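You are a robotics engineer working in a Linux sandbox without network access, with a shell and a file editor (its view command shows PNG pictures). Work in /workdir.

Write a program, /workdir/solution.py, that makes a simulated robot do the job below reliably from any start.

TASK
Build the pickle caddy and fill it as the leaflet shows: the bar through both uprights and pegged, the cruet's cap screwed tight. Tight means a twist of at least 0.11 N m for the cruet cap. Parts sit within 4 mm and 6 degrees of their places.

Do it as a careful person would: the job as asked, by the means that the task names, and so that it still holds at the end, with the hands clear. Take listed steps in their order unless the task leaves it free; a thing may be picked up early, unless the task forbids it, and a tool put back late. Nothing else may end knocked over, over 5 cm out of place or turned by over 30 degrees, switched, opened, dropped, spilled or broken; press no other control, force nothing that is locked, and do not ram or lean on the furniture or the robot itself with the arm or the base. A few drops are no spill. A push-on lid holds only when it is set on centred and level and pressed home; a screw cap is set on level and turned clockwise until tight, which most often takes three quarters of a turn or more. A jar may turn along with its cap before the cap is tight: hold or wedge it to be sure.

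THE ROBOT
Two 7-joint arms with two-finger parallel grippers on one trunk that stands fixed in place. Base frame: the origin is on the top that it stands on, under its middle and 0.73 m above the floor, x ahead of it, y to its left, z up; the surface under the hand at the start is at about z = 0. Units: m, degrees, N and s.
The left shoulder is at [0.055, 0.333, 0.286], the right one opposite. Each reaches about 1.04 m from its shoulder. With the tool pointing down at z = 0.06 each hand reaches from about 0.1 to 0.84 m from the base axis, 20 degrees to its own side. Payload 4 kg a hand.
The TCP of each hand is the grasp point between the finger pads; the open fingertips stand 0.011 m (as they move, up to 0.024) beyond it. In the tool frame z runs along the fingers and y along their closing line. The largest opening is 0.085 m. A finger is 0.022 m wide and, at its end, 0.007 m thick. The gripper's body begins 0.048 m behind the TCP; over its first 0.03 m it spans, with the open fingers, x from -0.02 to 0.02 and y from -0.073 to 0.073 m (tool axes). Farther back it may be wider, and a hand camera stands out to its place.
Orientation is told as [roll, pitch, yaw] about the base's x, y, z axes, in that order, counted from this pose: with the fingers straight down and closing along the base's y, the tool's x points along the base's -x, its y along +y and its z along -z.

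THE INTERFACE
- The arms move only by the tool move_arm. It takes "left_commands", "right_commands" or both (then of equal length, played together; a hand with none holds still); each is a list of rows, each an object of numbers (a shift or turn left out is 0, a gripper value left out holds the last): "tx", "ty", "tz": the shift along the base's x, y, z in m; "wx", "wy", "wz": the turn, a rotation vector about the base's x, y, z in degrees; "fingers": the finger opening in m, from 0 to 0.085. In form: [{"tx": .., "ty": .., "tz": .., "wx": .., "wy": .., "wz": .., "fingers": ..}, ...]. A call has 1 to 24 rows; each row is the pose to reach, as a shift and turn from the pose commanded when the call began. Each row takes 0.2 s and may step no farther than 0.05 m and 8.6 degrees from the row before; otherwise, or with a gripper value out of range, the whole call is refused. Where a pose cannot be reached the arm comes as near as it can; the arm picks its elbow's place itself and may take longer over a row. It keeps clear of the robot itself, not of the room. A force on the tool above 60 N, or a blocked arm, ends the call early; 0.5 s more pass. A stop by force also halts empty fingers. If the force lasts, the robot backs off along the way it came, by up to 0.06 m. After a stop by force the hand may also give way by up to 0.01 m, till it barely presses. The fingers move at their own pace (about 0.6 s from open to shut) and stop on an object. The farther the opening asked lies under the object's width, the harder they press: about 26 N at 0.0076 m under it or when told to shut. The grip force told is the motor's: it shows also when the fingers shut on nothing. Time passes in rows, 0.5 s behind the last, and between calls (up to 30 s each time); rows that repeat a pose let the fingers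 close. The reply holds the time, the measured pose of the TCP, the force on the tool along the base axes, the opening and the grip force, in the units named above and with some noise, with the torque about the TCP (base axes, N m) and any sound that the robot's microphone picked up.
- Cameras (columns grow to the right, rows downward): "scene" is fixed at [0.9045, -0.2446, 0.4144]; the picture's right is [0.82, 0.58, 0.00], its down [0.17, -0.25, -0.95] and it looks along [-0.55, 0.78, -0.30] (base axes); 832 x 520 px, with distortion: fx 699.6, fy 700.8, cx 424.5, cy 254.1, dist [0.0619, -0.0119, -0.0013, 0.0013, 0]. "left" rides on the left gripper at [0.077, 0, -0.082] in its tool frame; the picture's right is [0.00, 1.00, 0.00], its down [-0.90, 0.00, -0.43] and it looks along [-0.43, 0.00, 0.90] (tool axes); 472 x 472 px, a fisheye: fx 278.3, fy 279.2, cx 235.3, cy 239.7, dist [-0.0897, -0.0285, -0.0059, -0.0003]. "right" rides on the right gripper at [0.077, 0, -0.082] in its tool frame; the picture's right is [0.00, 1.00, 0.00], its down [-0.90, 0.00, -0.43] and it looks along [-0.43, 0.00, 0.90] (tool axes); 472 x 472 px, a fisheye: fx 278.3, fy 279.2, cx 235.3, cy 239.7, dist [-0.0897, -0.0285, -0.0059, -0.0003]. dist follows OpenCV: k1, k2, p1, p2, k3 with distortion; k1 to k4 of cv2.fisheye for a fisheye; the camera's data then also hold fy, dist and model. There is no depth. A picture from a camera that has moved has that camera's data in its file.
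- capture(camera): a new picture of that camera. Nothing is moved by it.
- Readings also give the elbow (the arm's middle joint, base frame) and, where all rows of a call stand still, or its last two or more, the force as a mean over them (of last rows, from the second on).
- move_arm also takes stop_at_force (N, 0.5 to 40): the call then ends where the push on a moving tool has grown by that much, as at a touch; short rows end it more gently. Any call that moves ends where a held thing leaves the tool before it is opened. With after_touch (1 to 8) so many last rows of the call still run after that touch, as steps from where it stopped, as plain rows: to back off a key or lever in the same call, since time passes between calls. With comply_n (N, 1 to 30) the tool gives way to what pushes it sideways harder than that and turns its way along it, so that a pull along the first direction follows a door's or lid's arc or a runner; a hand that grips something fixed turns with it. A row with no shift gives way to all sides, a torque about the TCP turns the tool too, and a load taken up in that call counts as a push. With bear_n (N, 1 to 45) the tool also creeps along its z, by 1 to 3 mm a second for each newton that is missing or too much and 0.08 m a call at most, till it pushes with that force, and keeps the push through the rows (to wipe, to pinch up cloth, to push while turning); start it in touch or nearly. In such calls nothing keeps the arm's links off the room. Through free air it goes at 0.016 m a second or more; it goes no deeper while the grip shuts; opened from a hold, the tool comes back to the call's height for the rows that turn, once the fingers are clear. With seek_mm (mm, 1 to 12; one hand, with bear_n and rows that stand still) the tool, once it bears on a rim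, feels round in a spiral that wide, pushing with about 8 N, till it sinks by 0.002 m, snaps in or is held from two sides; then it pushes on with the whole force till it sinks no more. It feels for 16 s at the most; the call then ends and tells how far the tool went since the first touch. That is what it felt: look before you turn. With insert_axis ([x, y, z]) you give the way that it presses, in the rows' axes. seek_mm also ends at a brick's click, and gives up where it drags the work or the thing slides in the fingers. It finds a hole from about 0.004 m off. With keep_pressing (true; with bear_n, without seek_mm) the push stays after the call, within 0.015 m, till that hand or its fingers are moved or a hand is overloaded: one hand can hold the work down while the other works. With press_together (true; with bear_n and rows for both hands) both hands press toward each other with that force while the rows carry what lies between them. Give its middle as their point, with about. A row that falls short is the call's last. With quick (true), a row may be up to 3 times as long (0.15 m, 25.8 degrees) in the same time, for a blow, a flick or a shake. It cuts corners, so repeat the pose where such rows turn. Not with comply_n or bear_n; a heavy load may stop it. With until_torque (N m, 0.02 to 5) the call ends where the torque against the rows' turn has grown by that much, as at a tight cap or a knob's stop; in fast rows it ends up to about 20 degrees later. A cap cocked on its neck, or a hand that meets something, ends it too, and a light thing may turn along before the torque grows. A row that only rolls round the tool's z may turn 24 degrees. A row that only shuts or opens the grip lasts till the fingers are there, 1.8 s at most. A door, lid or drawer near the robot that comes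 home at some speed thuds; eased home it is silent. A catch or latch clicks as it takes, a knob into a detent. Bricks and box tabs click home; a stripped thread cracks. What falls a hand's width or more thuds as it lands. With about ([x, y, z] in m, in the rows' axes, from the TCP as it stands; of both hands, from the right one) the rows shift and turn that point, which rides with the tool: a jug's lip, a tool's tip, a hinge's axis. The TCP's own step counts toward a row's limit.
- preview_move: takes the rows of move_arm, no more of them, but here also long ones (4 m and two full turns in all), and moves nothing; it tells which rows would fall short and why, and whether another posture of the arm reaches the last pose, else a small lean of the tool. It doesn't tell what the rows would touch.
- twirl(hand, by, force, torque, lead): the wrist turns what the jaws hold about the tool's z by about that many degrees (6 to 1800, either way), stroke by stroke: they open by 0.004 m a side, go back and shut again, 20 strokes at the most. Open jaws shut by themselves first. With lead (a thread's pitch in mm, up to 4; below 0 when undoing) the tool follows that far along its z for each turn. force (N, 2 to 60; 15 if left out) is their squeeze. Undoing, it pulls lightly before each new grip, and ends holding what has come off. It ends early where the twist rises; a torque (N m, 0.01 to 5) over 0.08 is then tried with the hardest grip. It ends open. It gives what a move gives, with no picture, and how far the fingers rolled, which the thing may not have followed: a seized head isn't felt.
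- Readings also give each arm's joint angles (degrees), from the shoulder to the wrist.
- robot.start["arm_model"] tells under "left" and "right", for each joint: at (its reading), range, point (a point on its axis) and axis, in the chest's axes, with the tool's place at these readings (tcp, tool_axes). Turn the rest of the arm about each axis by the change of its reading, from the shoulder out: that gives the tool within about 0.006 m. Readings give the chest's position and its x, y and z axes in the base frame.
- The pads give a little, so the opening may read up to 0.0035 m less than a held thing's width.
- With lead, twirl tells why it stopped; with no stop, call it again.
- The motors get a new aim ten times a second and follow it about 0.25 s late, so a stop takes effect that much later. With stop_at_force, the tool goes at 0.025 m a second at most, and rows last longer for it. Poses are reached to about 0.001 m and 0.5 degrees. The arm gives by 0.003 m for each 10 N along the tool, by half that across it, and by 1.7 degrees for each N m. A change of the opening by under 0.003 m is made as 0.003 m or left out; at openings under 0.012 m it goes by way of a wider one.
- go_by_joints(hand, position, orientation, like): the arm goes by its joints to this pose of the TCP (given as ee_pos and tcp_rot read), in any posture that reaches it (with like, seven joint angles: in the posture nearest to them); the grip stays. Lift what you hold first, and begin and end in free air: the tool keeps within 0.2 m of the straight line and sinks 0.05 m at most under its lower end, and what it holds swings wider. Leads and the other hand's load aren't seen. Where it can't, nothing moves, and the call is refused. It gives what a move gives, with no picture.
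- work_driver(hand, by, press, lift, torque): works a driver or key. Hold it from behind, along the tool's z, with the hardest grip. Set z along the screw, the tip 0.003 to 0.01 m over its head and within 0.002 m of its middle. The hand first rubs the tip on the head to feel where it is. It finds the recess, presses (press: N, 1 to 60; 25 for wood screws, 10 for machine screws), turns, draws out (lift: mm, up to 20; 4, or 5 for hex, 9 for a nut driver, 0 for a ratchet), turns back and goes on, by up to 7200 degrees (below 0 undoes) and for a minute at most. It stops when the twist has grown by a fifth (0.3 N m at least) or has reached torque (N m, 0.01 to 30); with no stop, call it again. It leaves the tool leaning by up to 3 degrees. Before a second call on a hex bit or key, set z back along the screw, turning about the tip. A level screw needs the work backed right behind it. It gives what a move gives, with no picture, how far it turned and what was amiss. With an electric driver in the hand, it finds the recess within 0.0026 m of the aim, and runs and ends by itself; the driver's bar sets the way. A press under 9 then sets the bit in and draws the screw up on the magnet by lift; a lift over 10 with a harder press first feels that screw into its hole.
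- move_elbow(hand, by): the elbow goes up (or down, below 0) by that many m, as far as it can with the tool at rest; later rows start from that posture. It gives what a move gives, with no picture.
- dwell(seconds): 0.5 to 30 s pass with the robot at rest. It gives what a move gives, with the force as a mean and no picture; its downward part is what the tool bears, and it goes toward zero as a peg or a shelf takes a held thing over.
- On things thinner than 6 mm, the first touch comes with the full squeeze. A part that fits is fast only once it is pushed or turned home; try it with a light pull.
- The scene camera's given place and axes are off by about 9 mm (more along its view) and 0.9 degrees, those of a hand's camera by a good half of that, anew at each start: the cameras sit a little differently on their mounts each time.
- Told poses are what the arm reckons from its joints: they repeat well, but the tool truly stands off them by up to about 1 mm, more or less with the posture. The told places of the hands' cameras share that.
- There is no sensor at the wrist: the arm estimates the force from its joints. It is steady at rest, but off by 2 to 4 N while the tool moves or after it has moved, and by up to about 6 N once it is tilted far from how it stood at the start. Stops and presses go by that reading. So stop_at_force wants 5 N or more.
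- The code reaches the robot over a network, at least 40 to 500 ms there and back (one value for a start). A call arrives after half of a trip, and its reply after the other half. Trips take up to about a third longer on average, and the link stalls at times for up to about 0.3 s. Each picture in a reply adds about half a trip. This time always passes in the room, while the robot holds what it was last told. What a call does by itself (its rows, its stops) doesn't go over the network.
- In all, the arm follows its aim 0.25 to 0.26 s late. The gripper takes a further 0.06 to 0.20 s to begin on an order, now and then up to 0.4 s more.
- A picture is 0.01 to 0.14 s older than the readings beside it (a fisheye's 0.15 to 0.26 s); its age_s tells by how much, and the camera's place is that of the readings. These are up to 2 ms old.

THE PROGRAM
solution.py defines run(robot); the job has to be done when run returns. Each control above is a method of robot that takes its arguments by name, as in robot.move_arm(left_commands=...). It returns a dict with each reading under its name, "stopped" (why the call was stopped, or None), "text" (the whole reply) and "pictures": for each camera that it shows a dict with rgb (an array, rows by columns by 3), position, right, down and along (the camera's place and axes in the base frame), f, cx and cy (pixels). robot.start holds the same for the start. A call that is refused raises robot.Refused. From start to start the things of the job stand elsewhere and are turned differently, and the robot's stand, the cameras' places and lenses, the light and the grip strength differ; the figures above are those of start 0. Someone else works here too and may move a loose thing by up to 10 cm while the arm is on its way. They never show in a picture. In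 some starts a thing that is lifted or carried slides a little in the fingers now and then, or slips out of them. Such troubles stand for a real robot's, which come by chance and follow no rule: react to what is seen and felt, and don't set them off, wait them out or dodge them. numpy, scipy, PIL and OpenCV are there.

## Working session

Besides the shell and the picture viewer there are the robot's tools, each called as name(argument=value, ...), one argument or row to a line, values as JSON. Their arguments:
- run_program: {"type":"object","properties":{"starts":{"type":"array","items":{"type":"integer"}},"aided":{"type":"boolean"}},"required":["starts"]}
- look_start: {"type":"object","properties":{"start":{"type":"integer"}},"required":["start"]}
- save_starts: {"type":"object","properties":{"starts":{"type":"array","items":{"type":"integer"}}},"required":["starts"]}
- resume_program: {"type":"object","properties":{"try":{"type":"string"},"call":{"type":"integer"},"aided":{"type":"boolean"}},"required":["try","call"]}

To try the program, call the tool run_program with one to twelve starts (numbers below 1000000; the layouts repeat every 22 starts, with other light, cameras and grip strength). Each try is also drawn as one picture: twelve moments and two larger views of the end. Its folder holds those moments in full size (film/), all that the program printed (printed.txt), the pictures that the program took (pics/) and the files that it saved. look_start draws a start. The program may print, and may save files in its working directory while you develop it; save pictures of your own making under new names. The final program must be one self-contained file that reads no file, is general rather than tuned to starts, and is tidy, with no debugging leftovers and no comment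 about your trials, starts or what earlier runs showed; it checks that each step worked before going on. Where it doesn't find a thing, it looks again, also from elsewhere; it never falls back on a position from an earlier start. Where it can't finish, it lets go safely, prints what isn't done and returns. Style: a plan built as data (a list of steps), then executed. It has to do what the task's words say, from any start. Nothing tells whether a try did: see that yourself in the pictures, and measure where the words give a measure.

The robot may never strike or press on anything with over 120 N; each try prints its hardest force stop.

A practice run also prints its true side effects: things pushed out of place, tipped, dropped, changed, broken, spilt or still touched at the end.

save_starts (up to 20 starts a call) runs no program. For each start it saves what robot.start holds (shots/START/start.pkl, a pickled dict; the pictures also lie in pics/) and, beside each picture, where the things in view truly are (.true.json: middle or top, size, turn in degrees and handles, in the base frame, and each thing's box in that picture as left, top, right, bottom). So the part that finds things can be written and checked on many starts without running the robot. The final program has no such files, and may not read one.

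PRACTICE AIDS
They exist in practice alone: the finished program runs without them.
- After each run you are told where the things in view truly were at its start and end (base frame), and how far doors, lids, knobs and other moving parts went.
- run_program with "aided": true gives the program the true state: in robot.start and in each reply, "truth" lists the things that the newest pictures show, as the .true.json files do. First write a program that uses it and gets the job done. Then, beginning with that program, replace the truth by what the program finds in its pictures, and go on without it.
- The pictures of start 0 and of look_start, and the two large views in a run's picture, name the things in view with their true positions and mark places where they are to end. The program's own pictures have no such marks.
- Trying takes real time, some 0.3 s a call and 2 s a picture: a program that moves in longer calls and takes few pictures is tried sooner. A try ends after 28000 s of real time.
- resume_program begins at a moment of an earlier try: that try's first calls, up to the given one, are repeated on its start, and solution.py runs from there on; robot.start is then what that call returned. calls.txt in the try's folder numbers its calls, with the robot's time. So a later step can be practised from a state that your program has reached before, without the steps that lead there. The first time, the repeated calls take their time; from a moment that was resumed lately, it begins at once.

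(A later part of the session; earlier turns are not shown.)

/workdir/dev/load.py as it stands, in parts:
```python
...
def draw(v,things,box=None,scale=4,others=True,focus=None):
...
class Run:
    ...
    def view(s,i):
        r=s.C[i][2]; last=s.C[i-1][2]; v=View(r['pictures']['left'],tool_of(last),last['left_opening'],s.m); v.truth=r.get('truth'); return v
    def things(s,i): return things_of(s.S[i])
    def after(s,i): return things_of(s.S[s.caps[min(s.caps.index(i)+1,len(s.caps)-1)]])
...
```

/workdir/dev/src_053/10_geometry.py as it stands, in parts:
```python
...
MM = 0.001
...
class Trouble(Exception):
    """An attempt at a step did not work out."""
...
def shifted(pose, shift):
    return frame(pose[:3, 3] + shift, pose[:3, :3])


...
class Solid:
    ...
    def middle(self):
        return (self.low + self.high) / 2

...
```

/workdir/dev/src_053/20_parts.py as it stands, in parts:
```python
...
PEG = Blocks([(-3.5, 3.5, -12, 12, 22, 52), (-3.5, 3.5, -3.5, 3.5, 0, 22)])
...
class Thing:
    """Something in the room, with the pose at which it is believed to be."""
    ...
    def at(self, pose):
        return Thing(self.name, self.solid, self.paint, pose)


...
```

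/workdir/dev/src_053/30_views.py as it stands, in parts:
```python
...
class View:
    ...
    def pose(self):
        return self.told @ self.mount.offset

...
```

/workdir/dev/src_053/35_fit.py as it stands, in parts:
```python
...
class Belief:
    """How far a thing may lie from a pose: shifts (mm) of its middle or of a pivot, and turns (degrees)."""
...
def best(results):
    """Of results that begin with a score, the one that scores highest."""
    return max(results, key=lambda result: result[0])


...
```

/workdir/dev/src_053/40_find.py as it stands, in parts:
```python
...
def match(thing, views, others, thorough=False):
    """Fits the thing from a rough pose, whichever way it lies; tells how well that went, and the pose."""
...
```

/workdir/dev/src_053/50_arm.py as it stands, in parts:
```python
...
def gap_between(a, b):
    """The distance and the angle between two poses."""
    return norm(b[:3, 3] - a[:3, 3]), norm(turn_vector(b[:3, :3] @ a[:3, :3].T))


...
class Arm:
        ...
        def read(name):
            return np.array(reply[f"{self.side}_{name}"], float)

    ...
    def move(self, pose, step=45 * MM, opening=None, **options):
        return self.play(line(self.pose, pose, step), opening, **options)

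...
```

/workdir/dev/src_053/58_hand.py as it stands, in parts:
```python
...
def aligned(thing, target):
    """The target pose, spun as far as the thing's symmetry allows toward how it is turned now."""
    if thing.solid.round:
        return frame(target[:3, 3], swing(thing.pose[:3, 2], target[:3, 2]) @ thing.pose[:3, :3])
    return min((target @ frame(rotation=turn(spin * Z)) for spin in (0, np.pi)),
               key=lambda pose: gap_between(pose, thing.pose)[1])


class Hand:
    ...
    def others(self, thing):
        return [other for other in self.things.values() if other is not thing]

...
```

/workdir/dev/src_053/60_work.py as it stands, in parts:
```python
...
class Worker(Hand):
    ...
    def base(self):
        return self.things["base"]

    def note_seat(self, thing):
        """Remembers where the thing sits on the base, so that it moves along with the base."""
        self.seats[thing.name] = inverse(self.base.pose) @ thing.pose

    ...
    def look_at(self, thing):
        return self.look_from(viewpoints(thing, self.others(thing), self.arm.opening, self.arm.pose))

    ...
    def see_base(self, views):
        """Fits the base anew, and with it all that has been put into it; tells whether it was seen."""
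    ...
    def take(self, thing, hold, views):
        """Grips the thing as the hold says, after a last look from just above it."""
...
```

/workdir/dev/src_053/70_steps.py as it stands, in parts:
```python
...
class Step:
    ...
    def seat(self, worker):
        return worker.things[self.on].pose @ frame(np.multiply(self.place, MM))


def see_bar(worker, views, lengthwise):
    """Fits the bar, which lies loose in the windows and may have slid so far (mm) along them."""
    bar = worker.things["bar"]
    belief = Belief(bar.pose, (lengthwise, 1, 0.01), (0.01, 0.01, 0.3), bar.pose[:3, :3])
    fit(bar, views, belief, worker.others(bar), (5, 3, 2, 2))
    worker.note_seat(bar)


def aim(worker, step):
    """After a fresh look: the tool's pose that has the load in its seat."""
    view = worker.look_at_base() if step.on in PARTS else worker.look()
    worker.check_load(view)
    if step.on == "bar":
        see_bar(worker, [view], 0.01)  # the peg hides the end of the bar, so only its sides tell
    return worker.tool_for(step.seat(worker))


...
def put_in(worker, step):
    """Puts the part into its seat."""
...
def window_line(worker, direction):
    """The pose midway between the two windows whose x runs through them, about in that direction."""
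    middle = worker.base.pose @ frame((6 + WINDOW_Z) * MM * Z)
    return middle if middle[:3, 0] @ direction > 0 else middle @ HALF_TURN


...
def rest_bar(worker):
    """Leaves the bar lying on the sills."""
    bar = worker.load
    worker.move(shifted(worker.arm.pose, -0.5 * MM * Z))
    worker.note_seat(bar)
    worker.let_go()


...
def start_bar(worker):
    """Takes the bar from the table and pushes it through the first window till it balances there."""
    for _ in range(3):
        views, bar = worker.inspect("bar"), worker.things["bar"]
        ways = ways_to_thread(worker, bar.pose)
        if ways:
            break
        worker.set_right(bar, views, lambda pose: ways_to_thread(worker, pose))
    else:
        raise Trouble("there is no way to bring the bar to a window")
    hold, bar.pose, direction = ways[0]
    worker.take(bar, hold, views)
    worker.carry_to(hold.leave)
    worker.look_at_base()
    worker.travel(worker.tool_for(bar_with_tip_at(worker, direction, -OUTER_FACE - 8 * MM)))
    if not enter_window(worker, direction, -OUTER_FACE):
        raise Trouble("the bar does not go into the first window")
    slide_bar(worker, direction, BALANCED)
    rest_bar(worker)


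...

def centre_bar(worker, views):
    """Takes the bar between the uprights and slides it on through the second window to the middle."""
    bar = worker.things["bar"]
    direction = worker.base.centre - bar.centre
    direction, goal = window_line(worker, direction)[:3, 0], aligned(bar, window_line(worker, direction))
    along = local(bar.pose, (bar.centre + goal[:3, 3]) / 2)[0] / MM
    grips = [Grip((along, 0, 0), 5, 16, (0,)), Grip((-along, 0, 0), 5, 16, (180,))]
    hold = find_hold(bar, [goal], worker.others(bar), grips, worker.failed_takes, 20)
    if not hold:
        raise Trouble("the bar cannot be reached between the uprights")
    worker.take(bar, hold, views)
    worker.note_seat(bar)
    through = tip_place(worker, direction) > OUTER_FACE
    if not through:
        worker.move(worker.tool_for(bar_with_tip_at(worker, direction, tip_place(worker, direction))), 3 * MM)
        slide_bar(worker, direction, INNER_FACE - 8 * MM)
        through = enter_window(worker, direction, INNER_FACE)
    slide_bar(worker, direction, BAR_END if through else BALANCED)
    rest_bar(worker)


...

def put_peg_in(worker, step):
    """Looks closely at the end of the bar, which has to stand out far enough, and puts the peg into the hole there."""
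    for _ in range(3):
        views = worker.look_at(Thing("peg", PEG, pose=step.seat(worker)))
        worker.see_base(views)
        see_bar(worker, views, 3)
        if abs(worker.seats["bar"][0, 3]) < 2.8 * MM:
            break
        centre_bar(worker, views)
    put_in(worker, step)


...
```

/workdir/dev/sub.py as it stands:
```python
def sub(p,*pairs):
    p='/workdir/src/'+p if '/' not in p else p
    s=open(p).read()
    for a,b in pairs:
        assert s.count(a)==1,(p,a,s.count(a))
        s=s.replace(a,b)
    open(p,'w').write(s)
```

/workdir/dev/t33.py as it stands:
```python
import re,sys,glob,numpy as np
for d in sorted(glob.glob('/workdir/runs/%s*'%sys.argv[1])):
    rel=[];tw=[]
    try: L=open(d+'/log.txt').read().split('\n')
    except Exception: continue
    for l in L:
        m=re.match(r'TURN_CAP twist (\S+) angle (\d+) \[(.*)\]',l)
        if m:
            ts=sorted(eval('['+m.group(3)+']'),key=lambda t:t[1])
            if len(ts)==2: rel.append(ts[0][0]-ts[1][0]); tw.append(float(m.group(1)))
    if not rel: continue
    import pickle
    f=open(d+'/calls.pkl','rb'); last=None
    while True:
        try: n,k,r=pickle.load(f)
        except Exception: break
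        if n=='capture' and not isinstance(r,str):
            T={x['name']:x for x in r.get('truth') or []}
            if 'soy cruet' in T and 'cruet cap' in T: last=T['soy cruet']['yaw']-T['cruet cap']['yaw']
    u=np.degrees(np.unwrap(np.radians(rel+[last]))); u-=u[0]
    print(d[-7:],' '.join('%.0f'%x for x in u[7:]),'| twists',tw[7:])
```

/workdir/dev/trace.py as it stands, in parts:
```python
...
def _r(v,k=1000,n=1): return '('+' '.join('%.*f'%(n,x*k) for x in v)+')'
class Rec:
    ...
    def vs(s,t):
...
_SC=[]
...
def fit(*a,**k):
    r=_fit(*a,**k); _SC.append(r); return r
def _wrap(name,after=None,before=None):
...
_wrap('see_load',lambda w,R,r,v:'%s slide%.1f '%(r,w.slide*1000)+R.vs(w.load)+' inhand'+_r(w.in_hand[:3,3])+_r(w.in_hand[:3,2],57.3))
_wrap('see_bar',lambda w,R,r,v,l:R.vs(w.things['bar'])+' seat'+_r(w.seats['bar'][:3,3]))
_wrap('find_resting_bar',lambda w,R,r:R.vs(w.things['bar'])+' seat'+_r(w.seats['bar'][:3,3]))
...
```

```bash
cd /workdir; sed -n 1,400p src/55_plan.py | grep -n "def viewpoints" ; awk '/^def viewpoints/,/^$^$/' src/55_plan.py | head -50; grep -n "^GRIPS" -A16 src/55_plan.py; grep -n "^class Grip" -A28 src/55_plan.py
```

```text
124:def viewpoints(thing, others, opening, near):
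def viewpoints(thing, others, opening, near):
    """Two tool poses from which the camera sees the thing closely and from different sides."""
    point, offers, chosen = thing.centre, [], []
    for yaw, lean, distance in itertools.product(spread(0, 2 * np.pi, 20 * DEG), leans(18, 36), (70 * MM, 110 * MM)):
        tool = backed(frame(point, tool_axes(yaw, lean)), distance + min(thing.solid.radius, 70 * MM))
        cost = strain(tool) + (norm(lean) / (20 * DEG)) ** 2 + 10 * distance
        if cost < np.inf:
            offers.append((cost + 4 * (not marks_facing(thing, carry(tool, CAMERA_PLACE))), tool))
    for _ in range(2):
        roll = polar(chosen[-1] if chosen else near)[3]
        for _, tool in sorted(offers, key=lambda offer: offer[0] + 0.4 * abs(polar(offer[1])[3] - roll)):
            eye = carry(tool, CAMERA_PLACE)
            sight = np.linspace(point, eye, 40)[6:]
            apart = all(angle_between(eye - point, carry(other, CAMERA_PLACE) - point) > 27 * DEG for other in chosen)
            in_sight = apart and gaps(sight, others).min() > 8 * MM
            if in_sight and gaps(hand_points(tool, opening), others).min() > 16 * MM:
                chosen.append(tool)
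                break
    return chosen

179:GRIPS = {
180-    CROCK: [Grip((0, 0, 38), 10, 56)],
181-    CRUET: [Grip((0, 0, 41), 9, 46)],
182-    SHAKER: [Grip((0, 0, 66), 12, 34), Grip((0, 0, 62), 6, 34, cost=1)],
183-    LID: [Grip((0, 0, 20), 6.5, 15.6), Grip((0, 0, 21), 3, 15.6, cost=3), Grip((0, 0, 6), 2, 56, cost=8)],
184-    CAP: [Grip((0, 0, 8), 5.5, 32), Grip((0, 0, 9), 3, 32, FINELY_ROUND, 2), Grip((0, 0, 9), 0, 32, FINELY_ROUND, 5)],
185-    UPRIGHT: [Grip((0, 0, 125), 20, 56, BY_EDGES), Grip((0, 0, 123), 19, 10, BY_FACES, 6),
186-              Grip((0, 0, 80), 3.5, 56, BY_EDGES, 7), Grip((0, 0, 85), -2.9, 56, BY_EDGES, 7),
187-              Grip((0, 0, 85), -6, 56, BY_EDGES, 8)],
188-    PEG: [Grip((0, 0, 44), 5.5, 7, BY_FACES), Grip((0, 0, 45), 5.5, 24, BY_EDGES, 3),
189-          Grip((0, 0, 38), 2, 24, BY_EDGES, 7), Grip((0, 0, 38), -1.2, 24, BY_EDGES, 10),
190-          Grip((0, 0, 28), -4.7, 24, BY_EDGES, 8), Grip((0, 0, 46), -4.7, 24, BY_EDGES, 8),
191-          Grip((0, 0, 25), -8.1, 24, BY_EDGES, 9), Grip((0, 0, 49), -8.1, 24, BY_EDGES, 9),
192-          Grip((0, 0, 38), 2, 24, BY_EDGES, 10, 8), Grip((0, 0, 52), 2, 24, BY_EDGES, 11, 8),
193-          Grip((0, 0, 22), 2, 24, BY_EDGES, 11, 8), Grip((0, 0, 8), 2, 7, BY_EDGES, 11, 8)],
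194-    BAR: [Grip((along, 0, 0), 5, 16, (0, 180), abs(along) / 15) for along in (0, 35, -35, 65, -65, 90, -90)],
195-}
153:class Grip:
154-    """A point of a part between the pads, how far the tips reach past it, and the part's width there (mm)."""
155-    point: tuple
156-    depth: float
157-    width: float
158-    spins: tuple = ALL_ROUND
159-    cost: float = 0.0
160-    play: float = 18.0
161-
162-    @property
163-    def opening(self):
164-        return min(WIDE_OPEN, (self.width + self.play) * MM)
165-
166-    def tool(self, spin, slant):
167-        """The tool's pose in the part's axes."""
168-        over = frame(np.multiply(self.point, MM), tool_axes(0, slant * DEG * Y))
169-        return frame(rotation=turn(spin * DEG * Z)) @ backed(over, fingertip(self.width * MM) - self.depth * MM)
170-
171-    @functools.cache
172-    def bite(self, solid, slant):
173-        """The area (square mm) over which a pad bears on the part."""
174-        pad = np.array(list(itertools.product(spread(-11, 11, 1), [self.width / 2 - 1.5], spread(-38, 0, 1))))
175-        points = carry(self.tool(self.spins[0], slant), pad * MM + fingertip(self.width * MM) * Z)
176-        return np.sum(solid.distance(points) < 0)
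177-
178-
179-GRIPS = {
180-    CROCK: [Grip((0, 0, 38), 10, 56)],
181-    CRUET: [Grip((0, 0, 41), 9, 46)],
```

```bash
cd /workdir; export OMP_NUM_THREADS=1 OPENBLAS_NUM_THREADS=1; time python3 dev/t33.py 053
```

```text
tart161 625 706 720 721 720 720 | twists [0.07, 0.27, 0.09, 0.24, 0.24]
tart203 625 710 720 720 720 | twists [0.1, 0.18, 0.4, 0.2]
tart223 617 702 720 720 720 720 720 | twists [0.03, 0.07, 0.05, 0.21, 0.13, 0.18]
tart230 618 704 720 719 719 719 719 720 720 719 | twists [0.04, 0.03, 0.0, 0.02, 0.11, 0.06, 0.09, 0.09, 0.02]
tart234 620 704 720 719 720 719 | twists [0.06, 0.23, 0.23, 0.1, 0.27]
tart275 624 708 721 720 720 720 721 720 | twists [0.03, 0.19, 0.11, 0.07, 0.27, 0.12, 0.23]
tart278 609 695 711 714 716 716 720 720 720 | twists [0.06, 0.08, 0.14, 0.11, 0.1, 0.23, 0.09, 0.25]
tart287 626 705 720 720 720 720 720 721 720 | twists [0.09, 0.06, 0.16, 0.13, 0.11, 0.12, 0.06, 0.18]
tart291 622 706 720 720 720 719 720 720 | twists [0.1, 0.09, 0.12, 0.16, 0.1, 0.14, 0.18]
tart307 616 704 720 720 720 720 720 721 720 720 | twists [0.11, 0.16, 0.08, 0.04, 0.1, 0.09, 0.22, 0.08, 0.08]
tart309 621 705 720 720 720 720 720 720 720 720 | twists [0.05, 0.07, 0.11, 0.08, 0.06, 0.05, 0.08, 0.12, 0.12]
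tart314 620 706 721 720 720 | twists [0.08, 0.16, 0.19, 0.18]
real	0m1.573s
user	0m0.455s
sys	0m0.693s
```

```bash
cd /workdir/dev; python3 - <<'E'
from sub import sub
sub('70_steps.py',
('''def see_bar(worker, views, lengthwise):
    """Fits the bar, which lies loose in the windows and may have slid so far (mm) along them."""
    bar = worker.things["bar"]
    belief = Belief(bar.pose, (lengthwise, 1, 0.01), (0.01, 0.01, 0.3), bar.pose[:3, :3])
    fit(bar, views, belief, worker.others(bar), (5, 3, 2, 2))
    worker.note_seat(bar)
''','''def see_bar(worker, view):
    """Fits the bar by its sides, as it lies loose in the windows; a held peg hides its end."""
    bar = worker.things["bar"]
    belief = Belief(bar.pose, (0.01, 1, 0.01), (0.01, 0.01, 0.3), bar.pose[:3, :3])
    fit(bar, [view], belief, worker.others(bar), (5, 3, 2, 2))
    worker.note_seat(bar)
'''),
('''        see_bar(worker, [view], 0.01)  # the peg hides the end of the bar, so only its sides tell
''','''        see_bar(worker, view)
'''),
('''def centre_bar(worker, views):
    """Takes the bar between the uprights and slides it on through the second window to the middle."""
    bar = worker.things["bar"]
    direction = worker.base.centre - bar.centre
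    direction, goal = window_line(worker, direction)[:3, 0], aligned(bar, window_line(worker, direction))
    along''','''def take_resting_bar(worker, views):
    """Takes the bar between the uprights, where the hand has room to bring it to the middle."""
    bar = worker.things["bar"]
    goal = aligned(bar, window_line(worker, X))
    along'''),
('''    worker.take(bar, hold, views)
    worker.note_seat(bar)
    through =''','''    worker.take(bar, hold, views)
    worker.note_seat(bar)


def centre_bar(worker, views):
    """Slides the bar on through the second window to the middle."""
    direction = window_line(worker, worker.base.centre - worker.things["bar"].centre)[:3, 0]
    take_resting_bar(worker, views)
    through ='''),
('''def put_peg_in(worker, step):
    """Looks closely at the end of the bar, which has to stand out far enough, and puts the peg into the hole there."""
    for _ in range(3):
        views = worker.look_at(Thing("peg", PEG, pose=step.seat(worker)))
        worker.see_base(views)
        see_bar(worker, views, 3)
        if abs(worker.seats["bar"][0, 3]) < 2.8 * MM:
            break
        centre_bar(worker, views)
    put_in(worker, step)
''','''# ---------------------------------------------------------------- pegging the bar

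def see_slide(worker, step):
    """Fits how far the bar has slid, from close views of its end or of the peg in that; gives the views."""
    bar, peg = worker.things["bar"], worker.things.get(step.part)
    pegged = peg is not None and gap_between(peg.pose, step.seat(worker))[0] < 8 * MM
    views = worker.look_at(peg if pegged else Thing("peg", PEG, pose=step.seat(worker)))
    worker.see_base(views)
    witness, axes = peg if pegged else bar, worker.base.pose[:3, :3]
    expected = peg.at(step.seat(worker)) if pegged else bar

    def trial(slid):
        seen = expected.at(shifted(expected.pose, slid * MM * axes[:, 0]))
        belief = Belief(seen.pose, (2, 1, 0.3), (1, 1, 1) if pegged else (0.01, 0.01, 0.3), axes)
        return fit(seen, views, belief, worker.others(witness), (5, 3, 2, 2)), seen.centre - expected.centre

    score, shift = best(trial(slid) for slid in range(-6, 7, 2))
    if score >= 0.33:
        bar.pose = shifted(bar.pose, shift @ axes[:, 0] * axes[:, 0])
        worker.note_seat(bar)
    return views


def trim_bar(worker, step):
    """Brings the bar, which slides at a touch, back to the middle."""
    for allowed in (2, 2.5, 3, 3.5):
        views, slid = see_slide(worker, step), worker.seats["bar"][0, 3]
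        if abs(slid) < allowed * MM:
            return
        take_resting_bar(worker, views)
        worker.move(shifted(worker.arm.pose, 0.5 * MM * Z - slid * worker.base.pose[:3, 0]), 2 * MM, stop_at_force=9)
        rest_bar(worker)
    raise Trouble("the bar does not stay in the middle")


def put_peg_in(worker, step):
    if step.part not in worker.seats:
        trim_bar(worker, step)
        put_in(worker, step)
    trim_bar(worker, step)
'''))
sub('/workdir/dev/trace.py',("_wrap('see_bar',lambda w,R,r,v,l:","""def _slid(w,R):
    T={x['name']:x for x in R.truth}
    if 'caddy base' in T and 'carrying bar' in T: return ' true %.1f'%((np.array(T['carrying bar']['centre'])-T['caddy base']['centre'])@w.base.pose[:3,0]*1000)
    return ''
_wrap('see_slide',lambda w,R,r,s:R.vs(w.things['bar'])+' seat'+_r(w.seats['bar'][:3,3])+_slid(w,R)+' best %.2f views %d'%(max(_SC[-7:]),len(r)))
_wrap('see_bar',lambda w,R,r,v:"""))
E
cd ..; grep -n "see_bar" src/*.py; grep -n "==== STEP" runs/053_start234/log.txt; grep -n "SEE_BAR" runs/053_start234/log.txt
```

```text
src/70_steps.py:23:def see_bar(worker, view):
src/70_steps.py:36:        see_bar(worker, view)
52:==== STEP upright 1 call 35 t49
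109:==== STEP upright 2 call 75 t125
162:==== STEP white crock call 113 t174
198:==== STEP blue crock call 138 t211
259:==== STEP white lid call 183 t273
321:==== STEP blue lid call 229 t334
358:==== STEP cruet call 255 t370
419:==== STEP cap call 300 t443
637:==== STEP shaker call 476 t688
694:==== STEP bar call 516 t747
823:==== STEP peg 1 call 610 t885
1434:==== STEP peg 2 call 1024 t1414
832:SEE_BAR bar (415.9 688.7 142.0) T0.0 err(0.9 -0.3 0.0) trueT0 yawerr0.0 seat(0.2 0.3 130.0) sc(72) cpu0
854:SEE_BAR bar (415.9 689.0 142.0) T0.0 err(0.9 -0.0 0.0) trueT0 yawerr0.1 seat(0.2 0.3 130.0) sc(69) cpu0
862:SEE_BAR bar (415.8 689.0 142.0) T0.0 err(-2.2 0.0 0.0) trueT0 yawerr0.0 seat(0.2 0.5 130.0) sc(63) cpu0
870:SEE_BAR bar (415.9 689.2 142.0) T0.0 err(-2.1 0.2 0.0) trueT0 yawerr-0.0 seat(0.2 0.1 130.0) sc(62) cpu0
878:SEE_BAR bar (415.8 689.1 142.0) T0.0 err(-2.2 0.1 0.0) trueT0 yawerr-0.0 seat(0.2 0.4 130.0) sc(62) cpu0
886:SEE_BAR bar (415.6 688.9 142.0) T0.0 err(-2.4 -0.1 0.0) trueT0 yawerr-0.1 seat(0.2 0.4 130.0) sc(61) cpu0
894:SEE_BAR bar (415.8 688.9 142.0) T0.0 err(-2.2 -0.1 0.0) trueT0 yawerr-0.2 seat(0.2 0.2 130.0) sc(62) cpu0
902:SEE_BAR bar (416.0 689.0 142.0) T0.0 err(-3.0 0.0 0.0) trueT0 yawerr-0.0 seat(0.2 0.4 130.0) sc(62) cpu0
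910:SEE_BAR bar (415.7 689.0 142.0) T0.0 err(-3.3 0.0 0.0) trueT0 yawerr-0.1 seat(0.2 0.3 130.0) sc(58) cpu0
933:SEE_BAR bar (415.7 688.5 142.0) T0.0 err(-3.3 -0.5 0.0) trueT0 yawerr-0.2 seat(0.2 0.2 130.0) sc(63) cpu0
955:SEE_BAR bar (416.0 688.8 142.0) T0.0 err(-3.0 -0.2 0.0) trueT0 yawerr-0.1 seat(0.2 0.3 130.0) sc(60) cpu0
963:SEE_BAR bar (416.0 688.6 142.0) T0.0 err(-3.0 -0.4 0.0) trueT0 yawerr-0.2 seat(0.2 0.1 130.0) sc(61) cpu0
971:SEE_BAR bar (416.1 688.6 142.0) T0.0 err(-2.9 -0.4 0.0) trueT0 yawerr-0.1 seat(0.2 0.0 130.0) sc(61) cpu0
979:SEE_BAR bar (415.7 688.8 142.0) T0.0 err(-2.3 -0.2 0.0) trueT0 yawerr-0.2 seat(0.2 0.2 130.0) sc(61) cpu0
987:SEE_BAR bar (416.2 688.6 142.0) T0.0 err(-1.8 -0.4 0.0) trueT0 yawerr-0.3 seat(0.2 0.1 130.0) sc(62) cpu0
995:SEE_BAR bar (416.1 688.6 142.0) T0.0 err(-1.9 -0.4 0.0) trueT0 yawerr-0.2 seat(0.2 0.0 130.0) sc(61) cpu0
1003:SEE_BAR bar (416.0 689.0 142.0) T0.0 err(-2.0 -0.0 0.0) trueT0 yawerr-0.2 seat(0.2 -0.0 130.0) sc(62) cpu0
1011:SEE_BAR bar (416.0 688.9 142.0) T0.0 err(-3.0 -0.1 0.0) trueT0 yawerr-0.2 seat(0.2 -0.2 130.0) sc(59) cpu0
1034:SEE_BAR bar (416.6 688.7 142.0) T0.0 err(-1.4 -0.3 0.0) trueT0 yawerr-0.2 seat(0.9 0.2 130.0) sc(62) cpu0
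1056:SEE_BAR bar (416.5 688.9 142.0) T0.0 err(-1.5 -0.1 0.0) trueT0 yawerr-0.2 seat(0.9 0.2 130.0) sc(59) cpu0
1064:SEE_BAR bar (416.9 688.7 142.0) T0.0 err(-1.1 -0.3 0.0) trueT0 yawerr-0.2 seat(0.9 0.1 130.0) sc(63) cpu0
1072:SEE_BAR bar (416.9 688.8 142.0) T0.0 err(-1.1 -0.2 0.0) trueT0 yawerr-0.2 seat(0.9 0.1 130.0) sc(62) cpu0
1080:SEE_BAR bar (416.9 688.7 142.0) T0.0 err(-1.1 -0.3 0.0) trueT0 yawerr-0.2 seat(0.9 -0.1 130.0) sc(62) cpu0
1088:SEE_BAR bar (416.5 688.7 142.0) T0.0 err(-1.5 -0.3 0.0) trueT0 yawerr-0.3 seat(0.9 0.2 130.0) sc(60) cpu0
1096:SEE_BAR bar (416.6 688.8 142.0) T0.0 err(-1.4 -0.2 0.0) trueT0 yawerr-0.3 seat(0.9 0.1 130.0) sc(62) cpu0
1104:SEE_BAR bar (416.6 688.8 142.0) T0.0 err(-1.4 -0.2 0.0) trueT0 yawerr-0.2 seat(0.9 0.2 130.0) sc(62) cpu0
1112:SEE_BAR bar (416.6 688.8 142.0) T0.0 err(-2.4 -0.2 0.0) trueT0 yawerr-0.3 seat(0.9 -0.1 130.0) sc(61) cpu0
1135:SEE_BAR bar (418.3 688.7 142.0) T0.0 err(-0.7 -0.3 0.0) trueT0 yawerr-0.3 seat(2.6 0.0 130.0) sc(65) cpu0
1157:SEE_BAR bar (418.7 689.1 142.0) T0.0 err(-0.3 0.1 0.0) trueT0 yawerr-0.2 seat(2.6 -0.0 130.0) sc(64) cpu0
1165:SEE_BAR bar (418.1 689.1 142.0) T0.0 err(-0.9 0.1 0.0) trueT0 yawerr-0.2 seat(2.6 -0.0 130.0) sc(65) cpu0
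1173:SEE_BAR bar (418.3 689.2 142.0) T0.0 err(-0.7 0.2 0.0) trueT0 yawerr-0.3 seat(2.6 0.1 130.0) sc(64) cpu0
1181:SEE_BAR bar (418.2 689.2 142.0) T0.0 err(0.2 0.2 0.0) trueT0 yawerr-0.3 seat(2.6 -0.0 130.0) sc(63) cpu0
1189:SEE_BAR bar (418.0 689.1 142.0) T0.0 err(-1.0 0.1 0.0) trueT0 yawerr-0.3 seat(2.6 0.1 130.0) sc(64) cpu0
1197:SEE_BAR bar (418.0 689.2 142.0) T0.0 err(0.0 0.2 0.0) trueT0 yawerr-0.2 seat(2.6 -0.1 130.0) sc(66) cpu0
1205:SEE_BAR bar (418.3 689.1 142.0) T0.0 err(0.3 0.1 0.0) trueT0 yawerr-0.2 seat(2.6 -0.2 130.0) sc(66) cpu0
1213:SEE_BAR bar (418.0 689.0 142.0) T0.0 err(0.0 -0.0 0.0) trueT0 yawerr-0.2 seat(2.6 0.3 130.0) sc(65) cpu0
1236:SEE_BAR bar (419.5 689.2 142.0) T0.0 err(0.5 0.2 0.0) trueT0 yawerr-0.3 seat(3.7 0.1 130.0) sc(69) cpu0
1260:SEE_BAR bar (417.6 688.3 142.4) T0.0 err(-0.4 0.3 0.4) trueT0 yawerr0.1 seat(1.8 -0.5 130.4) sc(57) cpu0
1282:SEE_BAR bar (417.6 688.7 142.4) T0.0 err(-0.4 0.7 0.4) trueT0 yawerr0.0 seat(1.8 -0.2 130.4) sc(65) cpu0
1290:SEE_BAR bar (417.6 688.6 142.4) T0.0 err(-1.4 0.6 0.4) trueT0 yawerr0.0 seat(1.8 -0.4 130.4) sc(64) cpu0
1298:SEE_BAR bar (417.9 688.7 142.4) T0.0 err(-1.1 0.7 0.4) trueT0 yawerr-0.0 seat(1.8 -0.1 130.4) sc(65) cpu0
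1306:SEE_BAR bar (417.8 688.6 142.4) T0.0 err(-1.2 0.6 0.4) trueT0 yawerr0.0 seat(1.8 -0.4 130.4) sc(64) cpu0
1314:SEE_BAR bar (417.8 688.7 142.4) T0.0 err(-1.2 0.7 0.4) trueT0 yawerr0.1 seat(1.8 -0.2 130.4) sc(64) cpu0
1322:SEE_BAR bar (417.9 688.4 142.4) T0.0 err(-0.1 0.4 0.4) trueT0 yawerr0.0 seat(1.8 -0.2 130.4) sc(64) cpu0
1330:SEE_BAR bar (417.4 688.8 142.4) T0.0 err(-0.6 0.8 0.4) trueT0 yawerr0.1 seat(1.8 -0.2 130.4) sc(62) cpu0
1338:SEE_BAR bar (417.4 688.8 142.4) T0.0 err(-0.6 0.8 0.4) trueT0 yawerr-0.0 seat(1.8 -0.2 130.4) sc(67) cpu0
1361:SEE_BAR bar (419.3 688.8 142.4) T0.0 err(1.3 0.8 0.4) trueT0 yawerr-0.0 seat(3.5 -0.3 130.4) sc(70) cpu0
1385:SEE_BAR bar (417.1 689.1 142.5) T0.0 err(1.1 0.1 0.5) trueT0 yawerr-0.1 seat(1.2 0.4 130.5) sc(75) cpu0
1407:SEE_BAR bar (416.6 689.7 142.5) T0.0 err(0.6 0.7 0.5) trueT0 yawerr-0.0 seat(1.2 0.9 130.5) sc(70) cpu0
1415:SEE_BAR bar (416.8 689.7 142.5) T0.0 err(0.8 0.7 0.5) trueT0 yawerr-0.0 seat(1.2 0.7 130.5) sc(68) cpu0
1423:SEE_BAR bar (417.1 689.4 142.5) T0.0 err(1.1 0.4 0.5) trueT0 yawerr-0.1 seat(1.2 0.5 130.5) sc(68) cpu0
1443:SEE_BAR bar (416.4 688.5 142.5) T0.0 err(0.4 -0.5 0.5) trueT0 yawerr-0.2 seat(0.4 0.4 130.5) sc(73) cpu0
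1465:SEE_BAR bar (416.6 688.5 142.5) T0.0 err(0.6 -0.5 0.5) trueT0 yawerr0.0 seat(0.4 0.6 130.5) sc(82) cpu0
1473:SEE_BAR bar (416.8 688.3 142.5) T0.0 err(0.8 0.3 0.5) trueT0 yawerr0.1 seat(0.4 0.2 130.5) sc(82) cpu0
1481:SEE_BAR bar (417.0 688.2 142.5) T0.0 err(1.0 0.2 0.5) trueT0 yawerr0.3 seat(0.4 0.2 130.5) sc(84) cpu0
1489:SEE_BAR bar (416.7 688.3 142.5) T0.0 err(-0.3 0.3 0.5) trueT0 yawerr0.4 seat(0.4 -0.2 130.5) sc(84) cpu0
```

```bash
cd /workdir; sed -n '823,880p' runs/053_start234/log.txt | grep -v "dwel\|capt" | sed -E 's/ \(-?[0-9]+( -?[0-9]+){6}\)//; s/-0\.0+([ )])/0\1/g' | cut -c1-210; echo ...;  sed -n '1136,1185p' runs/053_start234/log.txt | grep -v "dwel\|capt" | sed -E 's/ \(-?[0-9]+( -?[0-9]+){6}\)//; s/-0\.0+([ )])/0\1/g' | cut -c1-210
```

```text
==== STEP peg 1 call 610 t885
FIND_STRAYS set()
  #611 move 4  t892 (315.6 675.9 252.6) (0.2 0.1 -69.8) F(2.0 -1.0 1.0) T(0.23 0.45 -0.10) op24.9 
  #614 move 11  t896 (316.1 676.4 252.8) (-0.3 0.0 -150.3) F(1.6 1.1 -2.0) T(0.04 0.34 -0.11) op24.9 
SEE_BASE base (415.6 688.4 24.0) T0.0 err(0.6 0.4 0.0) trueT0 yawerr0.1 sc(89) cpu0
SEE_BAR bar (415.9 688.7 142.0) T0.0 err(0.9 -0.3 0.0) trueT0 yawerr0.0 seat(0.2 0.3 130.0) sc(72) cpu0
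  #617 move 11  t901 (478.8 355.3 136.8) (0.0 0.1 170.0) F(-0.2 -0.4 0.4) T(0.03 0.23 0.06) op24.9 
  #620 move 11  t905 (479.3 354.9 137.4) (0.0 0.0 -109.8) F(0.5 0.2 1.6) T(0.02 0.10 -0.01) op24.9 
LOCATE 0.77 peg 1 (479.3 356.3 37.9) T0.3 err(1.3 -0.7 -0.1) trueT0 yawerr-1.0 sc(78 77 8 22) cpu0
TAKE peg 1 cost2.1 grip[0, 0, 44] tilt0 roll4>-44
  #623 move 10  t909 (479.1 356.4 124.6) (-0.5 -0.1 179.0) F(1.6 0.9 1.1) T(-0.01 0.23 0.01) op24.9 
  #626 move 1  t911 (479.0 355.6 115.3) (-0.1 -0.4 179.1) F(0.8 1.5 2.8) T(-0.06 0.27 0.06) op24.9 
  #627 move 9 stop_a=8 t914 (479.6 356.6 74.8) (-0.5 -0.1 179.1) F(0.9 -0.9 1.0) T(0.32 0.32 -0.09) op24.9 
  #628 move 1  t915 (479.7 356.6 75.1) (-0.5 0.0 179.1) F(1.1 -1.0 1.3) T(0.32 0.33 -0.09) op6.7 
TAKE peg 1 (479.3 356.5 38.0) T0.3 err(1.3 -0.5 0.0) trueT0 yawerr-0.9 sc(88 79) cpu0
  #629 move 4  t916 (480.0 356.3 99.8) (-0.5 0.0 179.1) F(0.3 1.2 0.8) T(0.01 0.11 0.10) op6.7 
  #630 move 20  t921 (316.4 676.6 234.2) (0.1 0.1 -83.1) F(0.8 0.4 -0.7) T(0.07 0.28 0.29) op6.7 
SEE_BASE base (415.7 688.7 24.0) T0.0 err(0.7 0.7 0.0) trueT0 yawerr-0.1 sc(92) cpu0
SEE_LOAD True slide0 peg 1 (317.6 674.6 197.5) T0.3 err(1.6 -0.4 -0.5) trueT0 yawerr-0.2 inhand(-2.1 0.9 63.1)(0.1 -0.2 -57.3) sc(73) cpu0
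SEE_BAR bar (415.9 689.0 142.0) T0.0 err(0.9 0 0.0) trueT0 yawerr0.1 seat(0.2 0.3 130.0) sc(69) cpu0
  #633 move 4 stop_a=9 t924 (315.8 678.6 215.8) (0.0 0.0 -82.6) F(0.3 -0.5 0.3) T(0.08 0.40 0.17) op6.7 
  #634 move 14 stop_a=7 t926 (315.8 679.1 212.7) (0.0 0.1 -82.7) F(-0.1 0.1 1.1) T(0.17 0.02 0.00) op6.7 ["stopped in row 6 (left hand): the force on the tool changed by as much as was asked; the commanded pose
  #635 move 1  t927 (315.3 678.3 220.7) (-0.7 0.3 -83.2) F(0.1 0.9 -0.2) T(0.11 0.15 0.12) op6.7 
SEE_BASE base (415.6 688.5 24.0) T0.0 err(0.6 0.5 0.0) trueT0 yawerr0.1 sc(92) cpu0
SEE_LOAD True slide0.0 peg 1 (316.0 676.0 183.6) T0.6 err(1.0 0 -0.4) trueT1 yawerr-0.2 inhand(-2.2 1.0 63.1)(0.1 -0.2 -57.3) sc(73) cpu0
SEE_BAR bar (415.8 689.0 142.0) T0.0 err(-2.2 0.0 0.0) trueT0 yawerr0.0 seat(0.2 0.5 130.0) sc(63) cpu0
  #638 move 1 stop_a=9 t929 (316.2 678.4 216.3) (0.0 0.1 -83.2) F(0.4 0.7 1.3) T(0.14 0.25 0.09) op6.7 
  #639 move 14 stop_a=7 t931 (316.3 679.2 212.7) (0.0 0.1 -82.7) F(0.8 0.4 2.4) T(0.06 0.29 0.08) op6.7 ["stopped in row 5 (left hand): the force on the tool changed by as much as was asked; the commanded pose 
  #640 move 1  t932 (314.9 679.1 220.7) (-0.4 -0.2 -83.2) F(0.5 0.5 0.3) T(0.10 0.13 0.09) op6.7 
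SEE_BASE base (415.6 689.1 24.0) T0.0 err(0.6 1.1 0.0) trueT0 yawerr0 sc(92) cpu0
SEE_LOAD True slide0.0 peg 1 (315.9 676.7 183.8) T0.3 err(0.9 -0.3 -0.2) trueT1 yawerr-0.2 inhand(-2.2 0.7 63.1)(0.1 -0.2 -57.3) sc(77) cpu0
SEE_BAR bar (415.9 689.2 142.0) T0.0 err(-2.1 0.2 0.0) trueT0 yawerr0 seat(0.2 0.1 130.0) sc(62) cpu0
  #643 move 2 stop_a=9 t934 (315.3 680.6 216.0) (0.1 0.1 -83.2) F(1.3 0.1 0.8) T(0.27 0.22 0.12) op6.7 
  #644 move 14 stop_a=7 t936 (315.7 681.2 212.5) (0.1 0.1 -83.2) F(1.7 -0.6 1.4) T(0.23 0.38 0.13) op6.7 ["stopped in row 5 (left hand): the force on the tool changed by as much as was asked; the commanded pose
  #645 move 1  t937 (315.0 679.5 220.7) (-0.5 0.4 -82.8) F(2.5 1.1 1.9) T(-0.24 0.51 0.16) op6.7 
SEE_BASE base (415.6 688.6 24.0) T0.0 err(0.6 0.6 0.0) trueT0 yawerr0.1 sc(90) cpu0
SEE_LOAD True slide0.0 peg 1 (316.0 677.9 183.9) T0.4 err(1.0 -0.1 -0.1) trueT1 yawerr0.2 inhand(-2.1 0.9 63.1)(0.1 -0.2 -57.3) sc(76) cpu0
SEE_BAR bar (415.8 689.1 142.0) T0.0 err(-2.2 0.1 0.0) trueT0 yawerr0 seat(0.2 0.4 130.0) sc(62) cpu0
  #648 move 2 stop_a=9 t939 (315.8 676.6 216.2) (-0.2 -0.1 -82.8) F(2.3 1.4 1.8) T(-0.26 0.57 0.15) op6.7 
  #649 move 14 stop_a=7 t941 (316.9 677.6 212.6) (-0.2 -0.1 -83.3) F(2.5 1.1 2.0) T(-0.40 0.37 0.07) op6.7 ["stopped in row 6 (left hand): the force on the tool changed by as much as was asked; the commanded po
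...
  #821 move 11  t1154 (480.0 356.6 139.5) (0.0 0.3 -109.9) F(1.3 0.7 -0.4) T(-0.11 0.47 0.04) op15.9 
  #824 move 11  t1158 (480.3 356.3 139.5) (0.0 0.2 169.9) F(1.3 1.5 0.0) T(-0.02 0.49 0.11) op15.9 
LOCATE 0.78 peg 1 (479.1 356.3 37.8) T0.1 err(1.1 -0.7 -0.2) trueT0 yawerr-0.8 sc(80 78 18 24) cpu0
TAKE peg 1 cost2.1 grip[0, 0, 44] tilt0 roll4>-44
  #827 move 2  t1161 (478.8 356.7 124.8) (0.0 -0.4 179.1) F(3.3 -0.8 0.6) T(0.20 0.52 0.14) op24.9 
  #830 move 1  t1163 (478.3 356.3 114.3) (-0.3 0.0 179.0) F(2.8 -0.1 -0.4) T(0.00 0.45 0.11) op24.9 
  #831 move 8 stop_a=8 t1165 (479.9 356.5 75.5) (0.1 0.4 179.1) F(2.2 0.0 0.5) T(0.10 0.46 0.20) op24.9 
  #832 move 1  t1166 (480.0 356.5 75.4) (0.1 0.4 179.1) F(2.3 0.1 0.4) T(0.10 0.45 0.20) op6.7 
TAKE peg 1 (479.0 356.4 37.8) T0.1 err(1.0 -0.6 -0.2) trueT0 yawerr-0.9 sc(91 82) cpu0
  #833 move 4  t1168 (480.1 356.0 99.7) (0.1 0.4 179.1) F(1.7 1.1 -0.5) T(-0.19 0.33 0.09) op6.7 
  #834 move 20  t1173 (318.4 676.8 234.5) (0.1 -0.2 -83.3) F(0.4 0.3 1.0) T(-0.12 0.32 0.26) op6.7 
SEE_BASE base (416.1 688.8 24.0) T0.0 err(1.1 0.8 0.0) trueT0 yawerr0.1 sc(91) cpu0
SEE_LOAD True slide0 peg 1 (319.6 674.2 197.6) T0.5 err(1.6 -0.8 -0.4) trueT1 yawerr-0.3 inhand(-2.9 0.4 63.6)(0.3 0.2 -57.3) sc(70) cpu0
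SEE_BAR bar (418.7 689.1 142.0) T0.0 err(-0.3 0.1 0.0) trueT0 yawerr-0.2 seat(2.6 0 130.0) sc(64) cpu0
  #837 move 4 stop_a=9 t1176 (318.9 680.2 215.9) (0.1 0.4 -82.8) F(0.6 -0.4 1.0) T(0.14 0.07 0.18) op6.7 
  #838 move 14 stop_a=7 t1177 (319.2 680.2 212.9) (0.1 0.4 -82.8) F(0.6 0.2 1.0) T(-0.08 0.30 0.08) op6.7 ["stopped in row 6 (left hand): the force on the tool changed by as much as was asked; the commanded pos
  #839 move 1  t1178 (317.7 679.0 221.1) (0.0 0.3 -83.3) F(1.6 0.3 -0.4) T(0.10 0.33 -0.11) op6.7 
SEE_BASE base (415.5 688.8 24.0) T0.0 err(0.5 0.8 0.0) trueT0 yawerr0 sc(93) cpu0
SEE_LOAD True slide0 peg 1 (318.8 676.7 183.4) T0.1 err(0.8 -0.3 -0.6) trueT0 yawerr-0.3 inhand(-3.0 0.5 63.6)(0.3 0.2 -57.3) sc(73) cpu0
SEE_BAR bar (418.1 689.1 142.0) T0.0 err(-0.9 0.1 0.0) trueT0 yawerr-0.2 seat(2.6 0 130.0) sc(65) cpu0
  #842 move 1 stop_a=9 t1180 (317.5 680.2 216.6) (0.1 0.4 -83.3) F(2.0 0.0 0.5) T(-0.06 0.45 0.23) op6.7 
  #843 move 14 stop_a=7 t1182 (318.1 680.7 213.1) (0.0 0.4 -83.3) F(1.7 0.2 0.6) T(0.13 0.23 0.26) op6.7 ["stopped in row 6 (left hand): the force on the tool changed by as much as was asked; the commanded pose
  #844 move 1  t1183 (317.6 678.9 221.6) (0.3 -0.1 -83.3) F(1.6 0.5 -0.4) T(0.15 0.31 0.17) op6.7 
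SEE_BASE base (415.8 688.8 24.0) T0.0 err(0.8 0.8 0.0) trueT0 yawerr0.2 sc(91) cpu0
SEE_LOAD True slide0 peg 1 (318.8 676.5 183.6) T0.4 err(0.8 -0.5 -0.4) trueT0 yawerr-0.3 inhand(-2.7 0.6 63.6)(0.3 0.2 -57.3) sc(77) cpu0
SEE_BAR bar (418.3 689.2 142.0) T0.0 err(-0.7 0.2 0.0) trueT0 yawerr-0.3 seat(2.6 0.1 130.0) sc(64) cpu0
  #847 move 2 stop_a=9 t1186 (317.5 681.6 216.3) (0.1 0.4 -83.3) F(1.0 0.7 -0.8) T(0.06 0.19 0.23) op6.7 
  #848 move 14 stop_a=7 t1188 (317.9 681.8 212.8) (0.1 0.4 -83.3) F(0.3 1.7 0.9) T(-0.02 0.11 0.20) op6.7 ["stopped in row 6 (left hand): the force on the tool changed by as much as was asked; the commanded pos
  #849 move 1  t1188 (317.6 681.5 221.5) (0.1 0.4 -83.3) F(0.8 1.7 -0.6) T(-0.09 0.15 0.26) op6.7 
SEE_BASE base (415.6 688.9 24.0) T0.0 err(0.6 0.9 0.0) trueT0 yawerr0.0 sc(91) cpu0
SEE_LOAD True slide0 peg 1 (318.7 679.3 183.8) T0.1 err(0.7 -0.7 -0.2) trueT0 yawerr-0.3 inhand(-2.7 0.7 63.6)(0.3 0.2 -57.3) sc(77) cpu0
SEE_BAR bar (418.2 689.2 142.0) T0.0 err(0.2 0.2 0.0) trueT0 yawerr-0.3 seat(2.6 0 130.0) sc(63) cpu0
  #852 move 2 stop_a=9 t1191 (317.8 678.4 217.3) (0.4 0.0 -83.3) F(0.4 1.1 0.0) T(-0.05 0.19 0.05) op6.7 
  #853 move 14 stop_a=7 t1193 (318.1 678.8 213.0) (0.4 0.0 -83.3) F(0.3 0.8 0.3) T(-0.03 0.17 0.12) op6.7 ["stopped in row 6 (left hand): the force on the tool changed by as much as was asked; the commanded pos
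  #854 move 1  t1194 (317.4 677.4 221.3) (0.1 0.4 -83.4) F(2.0 -0.1 -0.2) T(0.07 0.49 0.04) op6.7 
```

```bash
cd /workdir; for d in runs/04[36]_* runs/053_*; do python3 - "$d" <<'E'
import sys,re
d=sys.argv[1]; step=None; cnt={}
for l in open(d+'/log.txt'):
    m=re.match(r'==== STEP (.*) call',l)
    if m: step=m[1]
    if re.match(r'\s+#\d+ move \d+ stop_a=9',l) and step not in('bar',): cnt[step]=cnt.get(step,0)+1
print(d[5:],{k:v for k,v in cnt.items() if v>1})
E
done
```

```text
043_start121 {'peg 2': 4}
043_start132 {'upright 1': 2, 'shaker': 2, 'peg 1': 6}
043_start133 {'peg 2': 3}
043_start134 {}
043_start135 {'peg 1': 9, 'peg 2': 2}
043_start136 {'cruet': 4, 'peg 2': 2}
043_start137 {'peg 2': 4}
043_start138 {}
043_start139 {'white crock': 2}
043_start140 {'peg 1': 2, 'peg 2': 4}
043_start141 {'cruet': 2}
046_start121 {'peg 1': 2, 'peg 2': 4}
046_start139 {'peg 1': 2, 'peg 2': 4}
046_start142 {'upright 1': 4, 'peg 1': 2, 'peg 2': 3}
046_start143 {'upright 1': 2, 'upright 2': 2, 'peg 2': 4}
046_start147 {}
046_start149 {'peg 2': 2}
046_start153 {'peg 1': 2, 'peg 2': 4}
046_start157 {'peg 2': 2}
046_start159 {'upright 1': 2}
046_start161 {}
053_start161 {'peg 1': 2}
053_start203 {}
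053_start223 {'peg 2': 2}
053_start230 {'upright 1': 4}
053_start234 {'upright 1': 4, 'upright 2': 3, 'peg 1': 45, 'peg 2': 4}
053_start275 {}
053_start278 {'cruet': 2, 'shaker': 2, 'peg 1': 22}
053_start287 {'peg 2': 2}
053_start291 {'peg 2': 5}
053_start307 {'peg 1': 4, 'peg 2': 2}
053_start309 {'peg 2': 4}
053_start314 {}
```

```bash
cd /workdir; export OMP_NUM_THREADS=1 OPENBLAS_NUM_THREADS=1; cat > dev/t70.py <<'E'
exec(open('/workdir/dev/load.py').read())
R=Run(sys.argv[1]); caps=list(map(int,sys.argv[2:]))
ims=[[],[]]
for i in caps:
    th=R.after(i); v=R.view(i); bar=th['bar']; st=R.S[i]; peg=R.things(i)[st['load']]
    tip=peg.pose[:3,3]
    ims[0].append(draw(v,[bar,peg],130,4,focus=tip)); ims[1].append(draw(v,[],130,4,focus=tip))
cv2.imwrite('/workdir/dev/o.png',np.vstack([np.hstack(r) for r in ims])[...,::-1])
E
python3 dev/t70.py 053_start234 632 637 841
```

```text
(no output)
```

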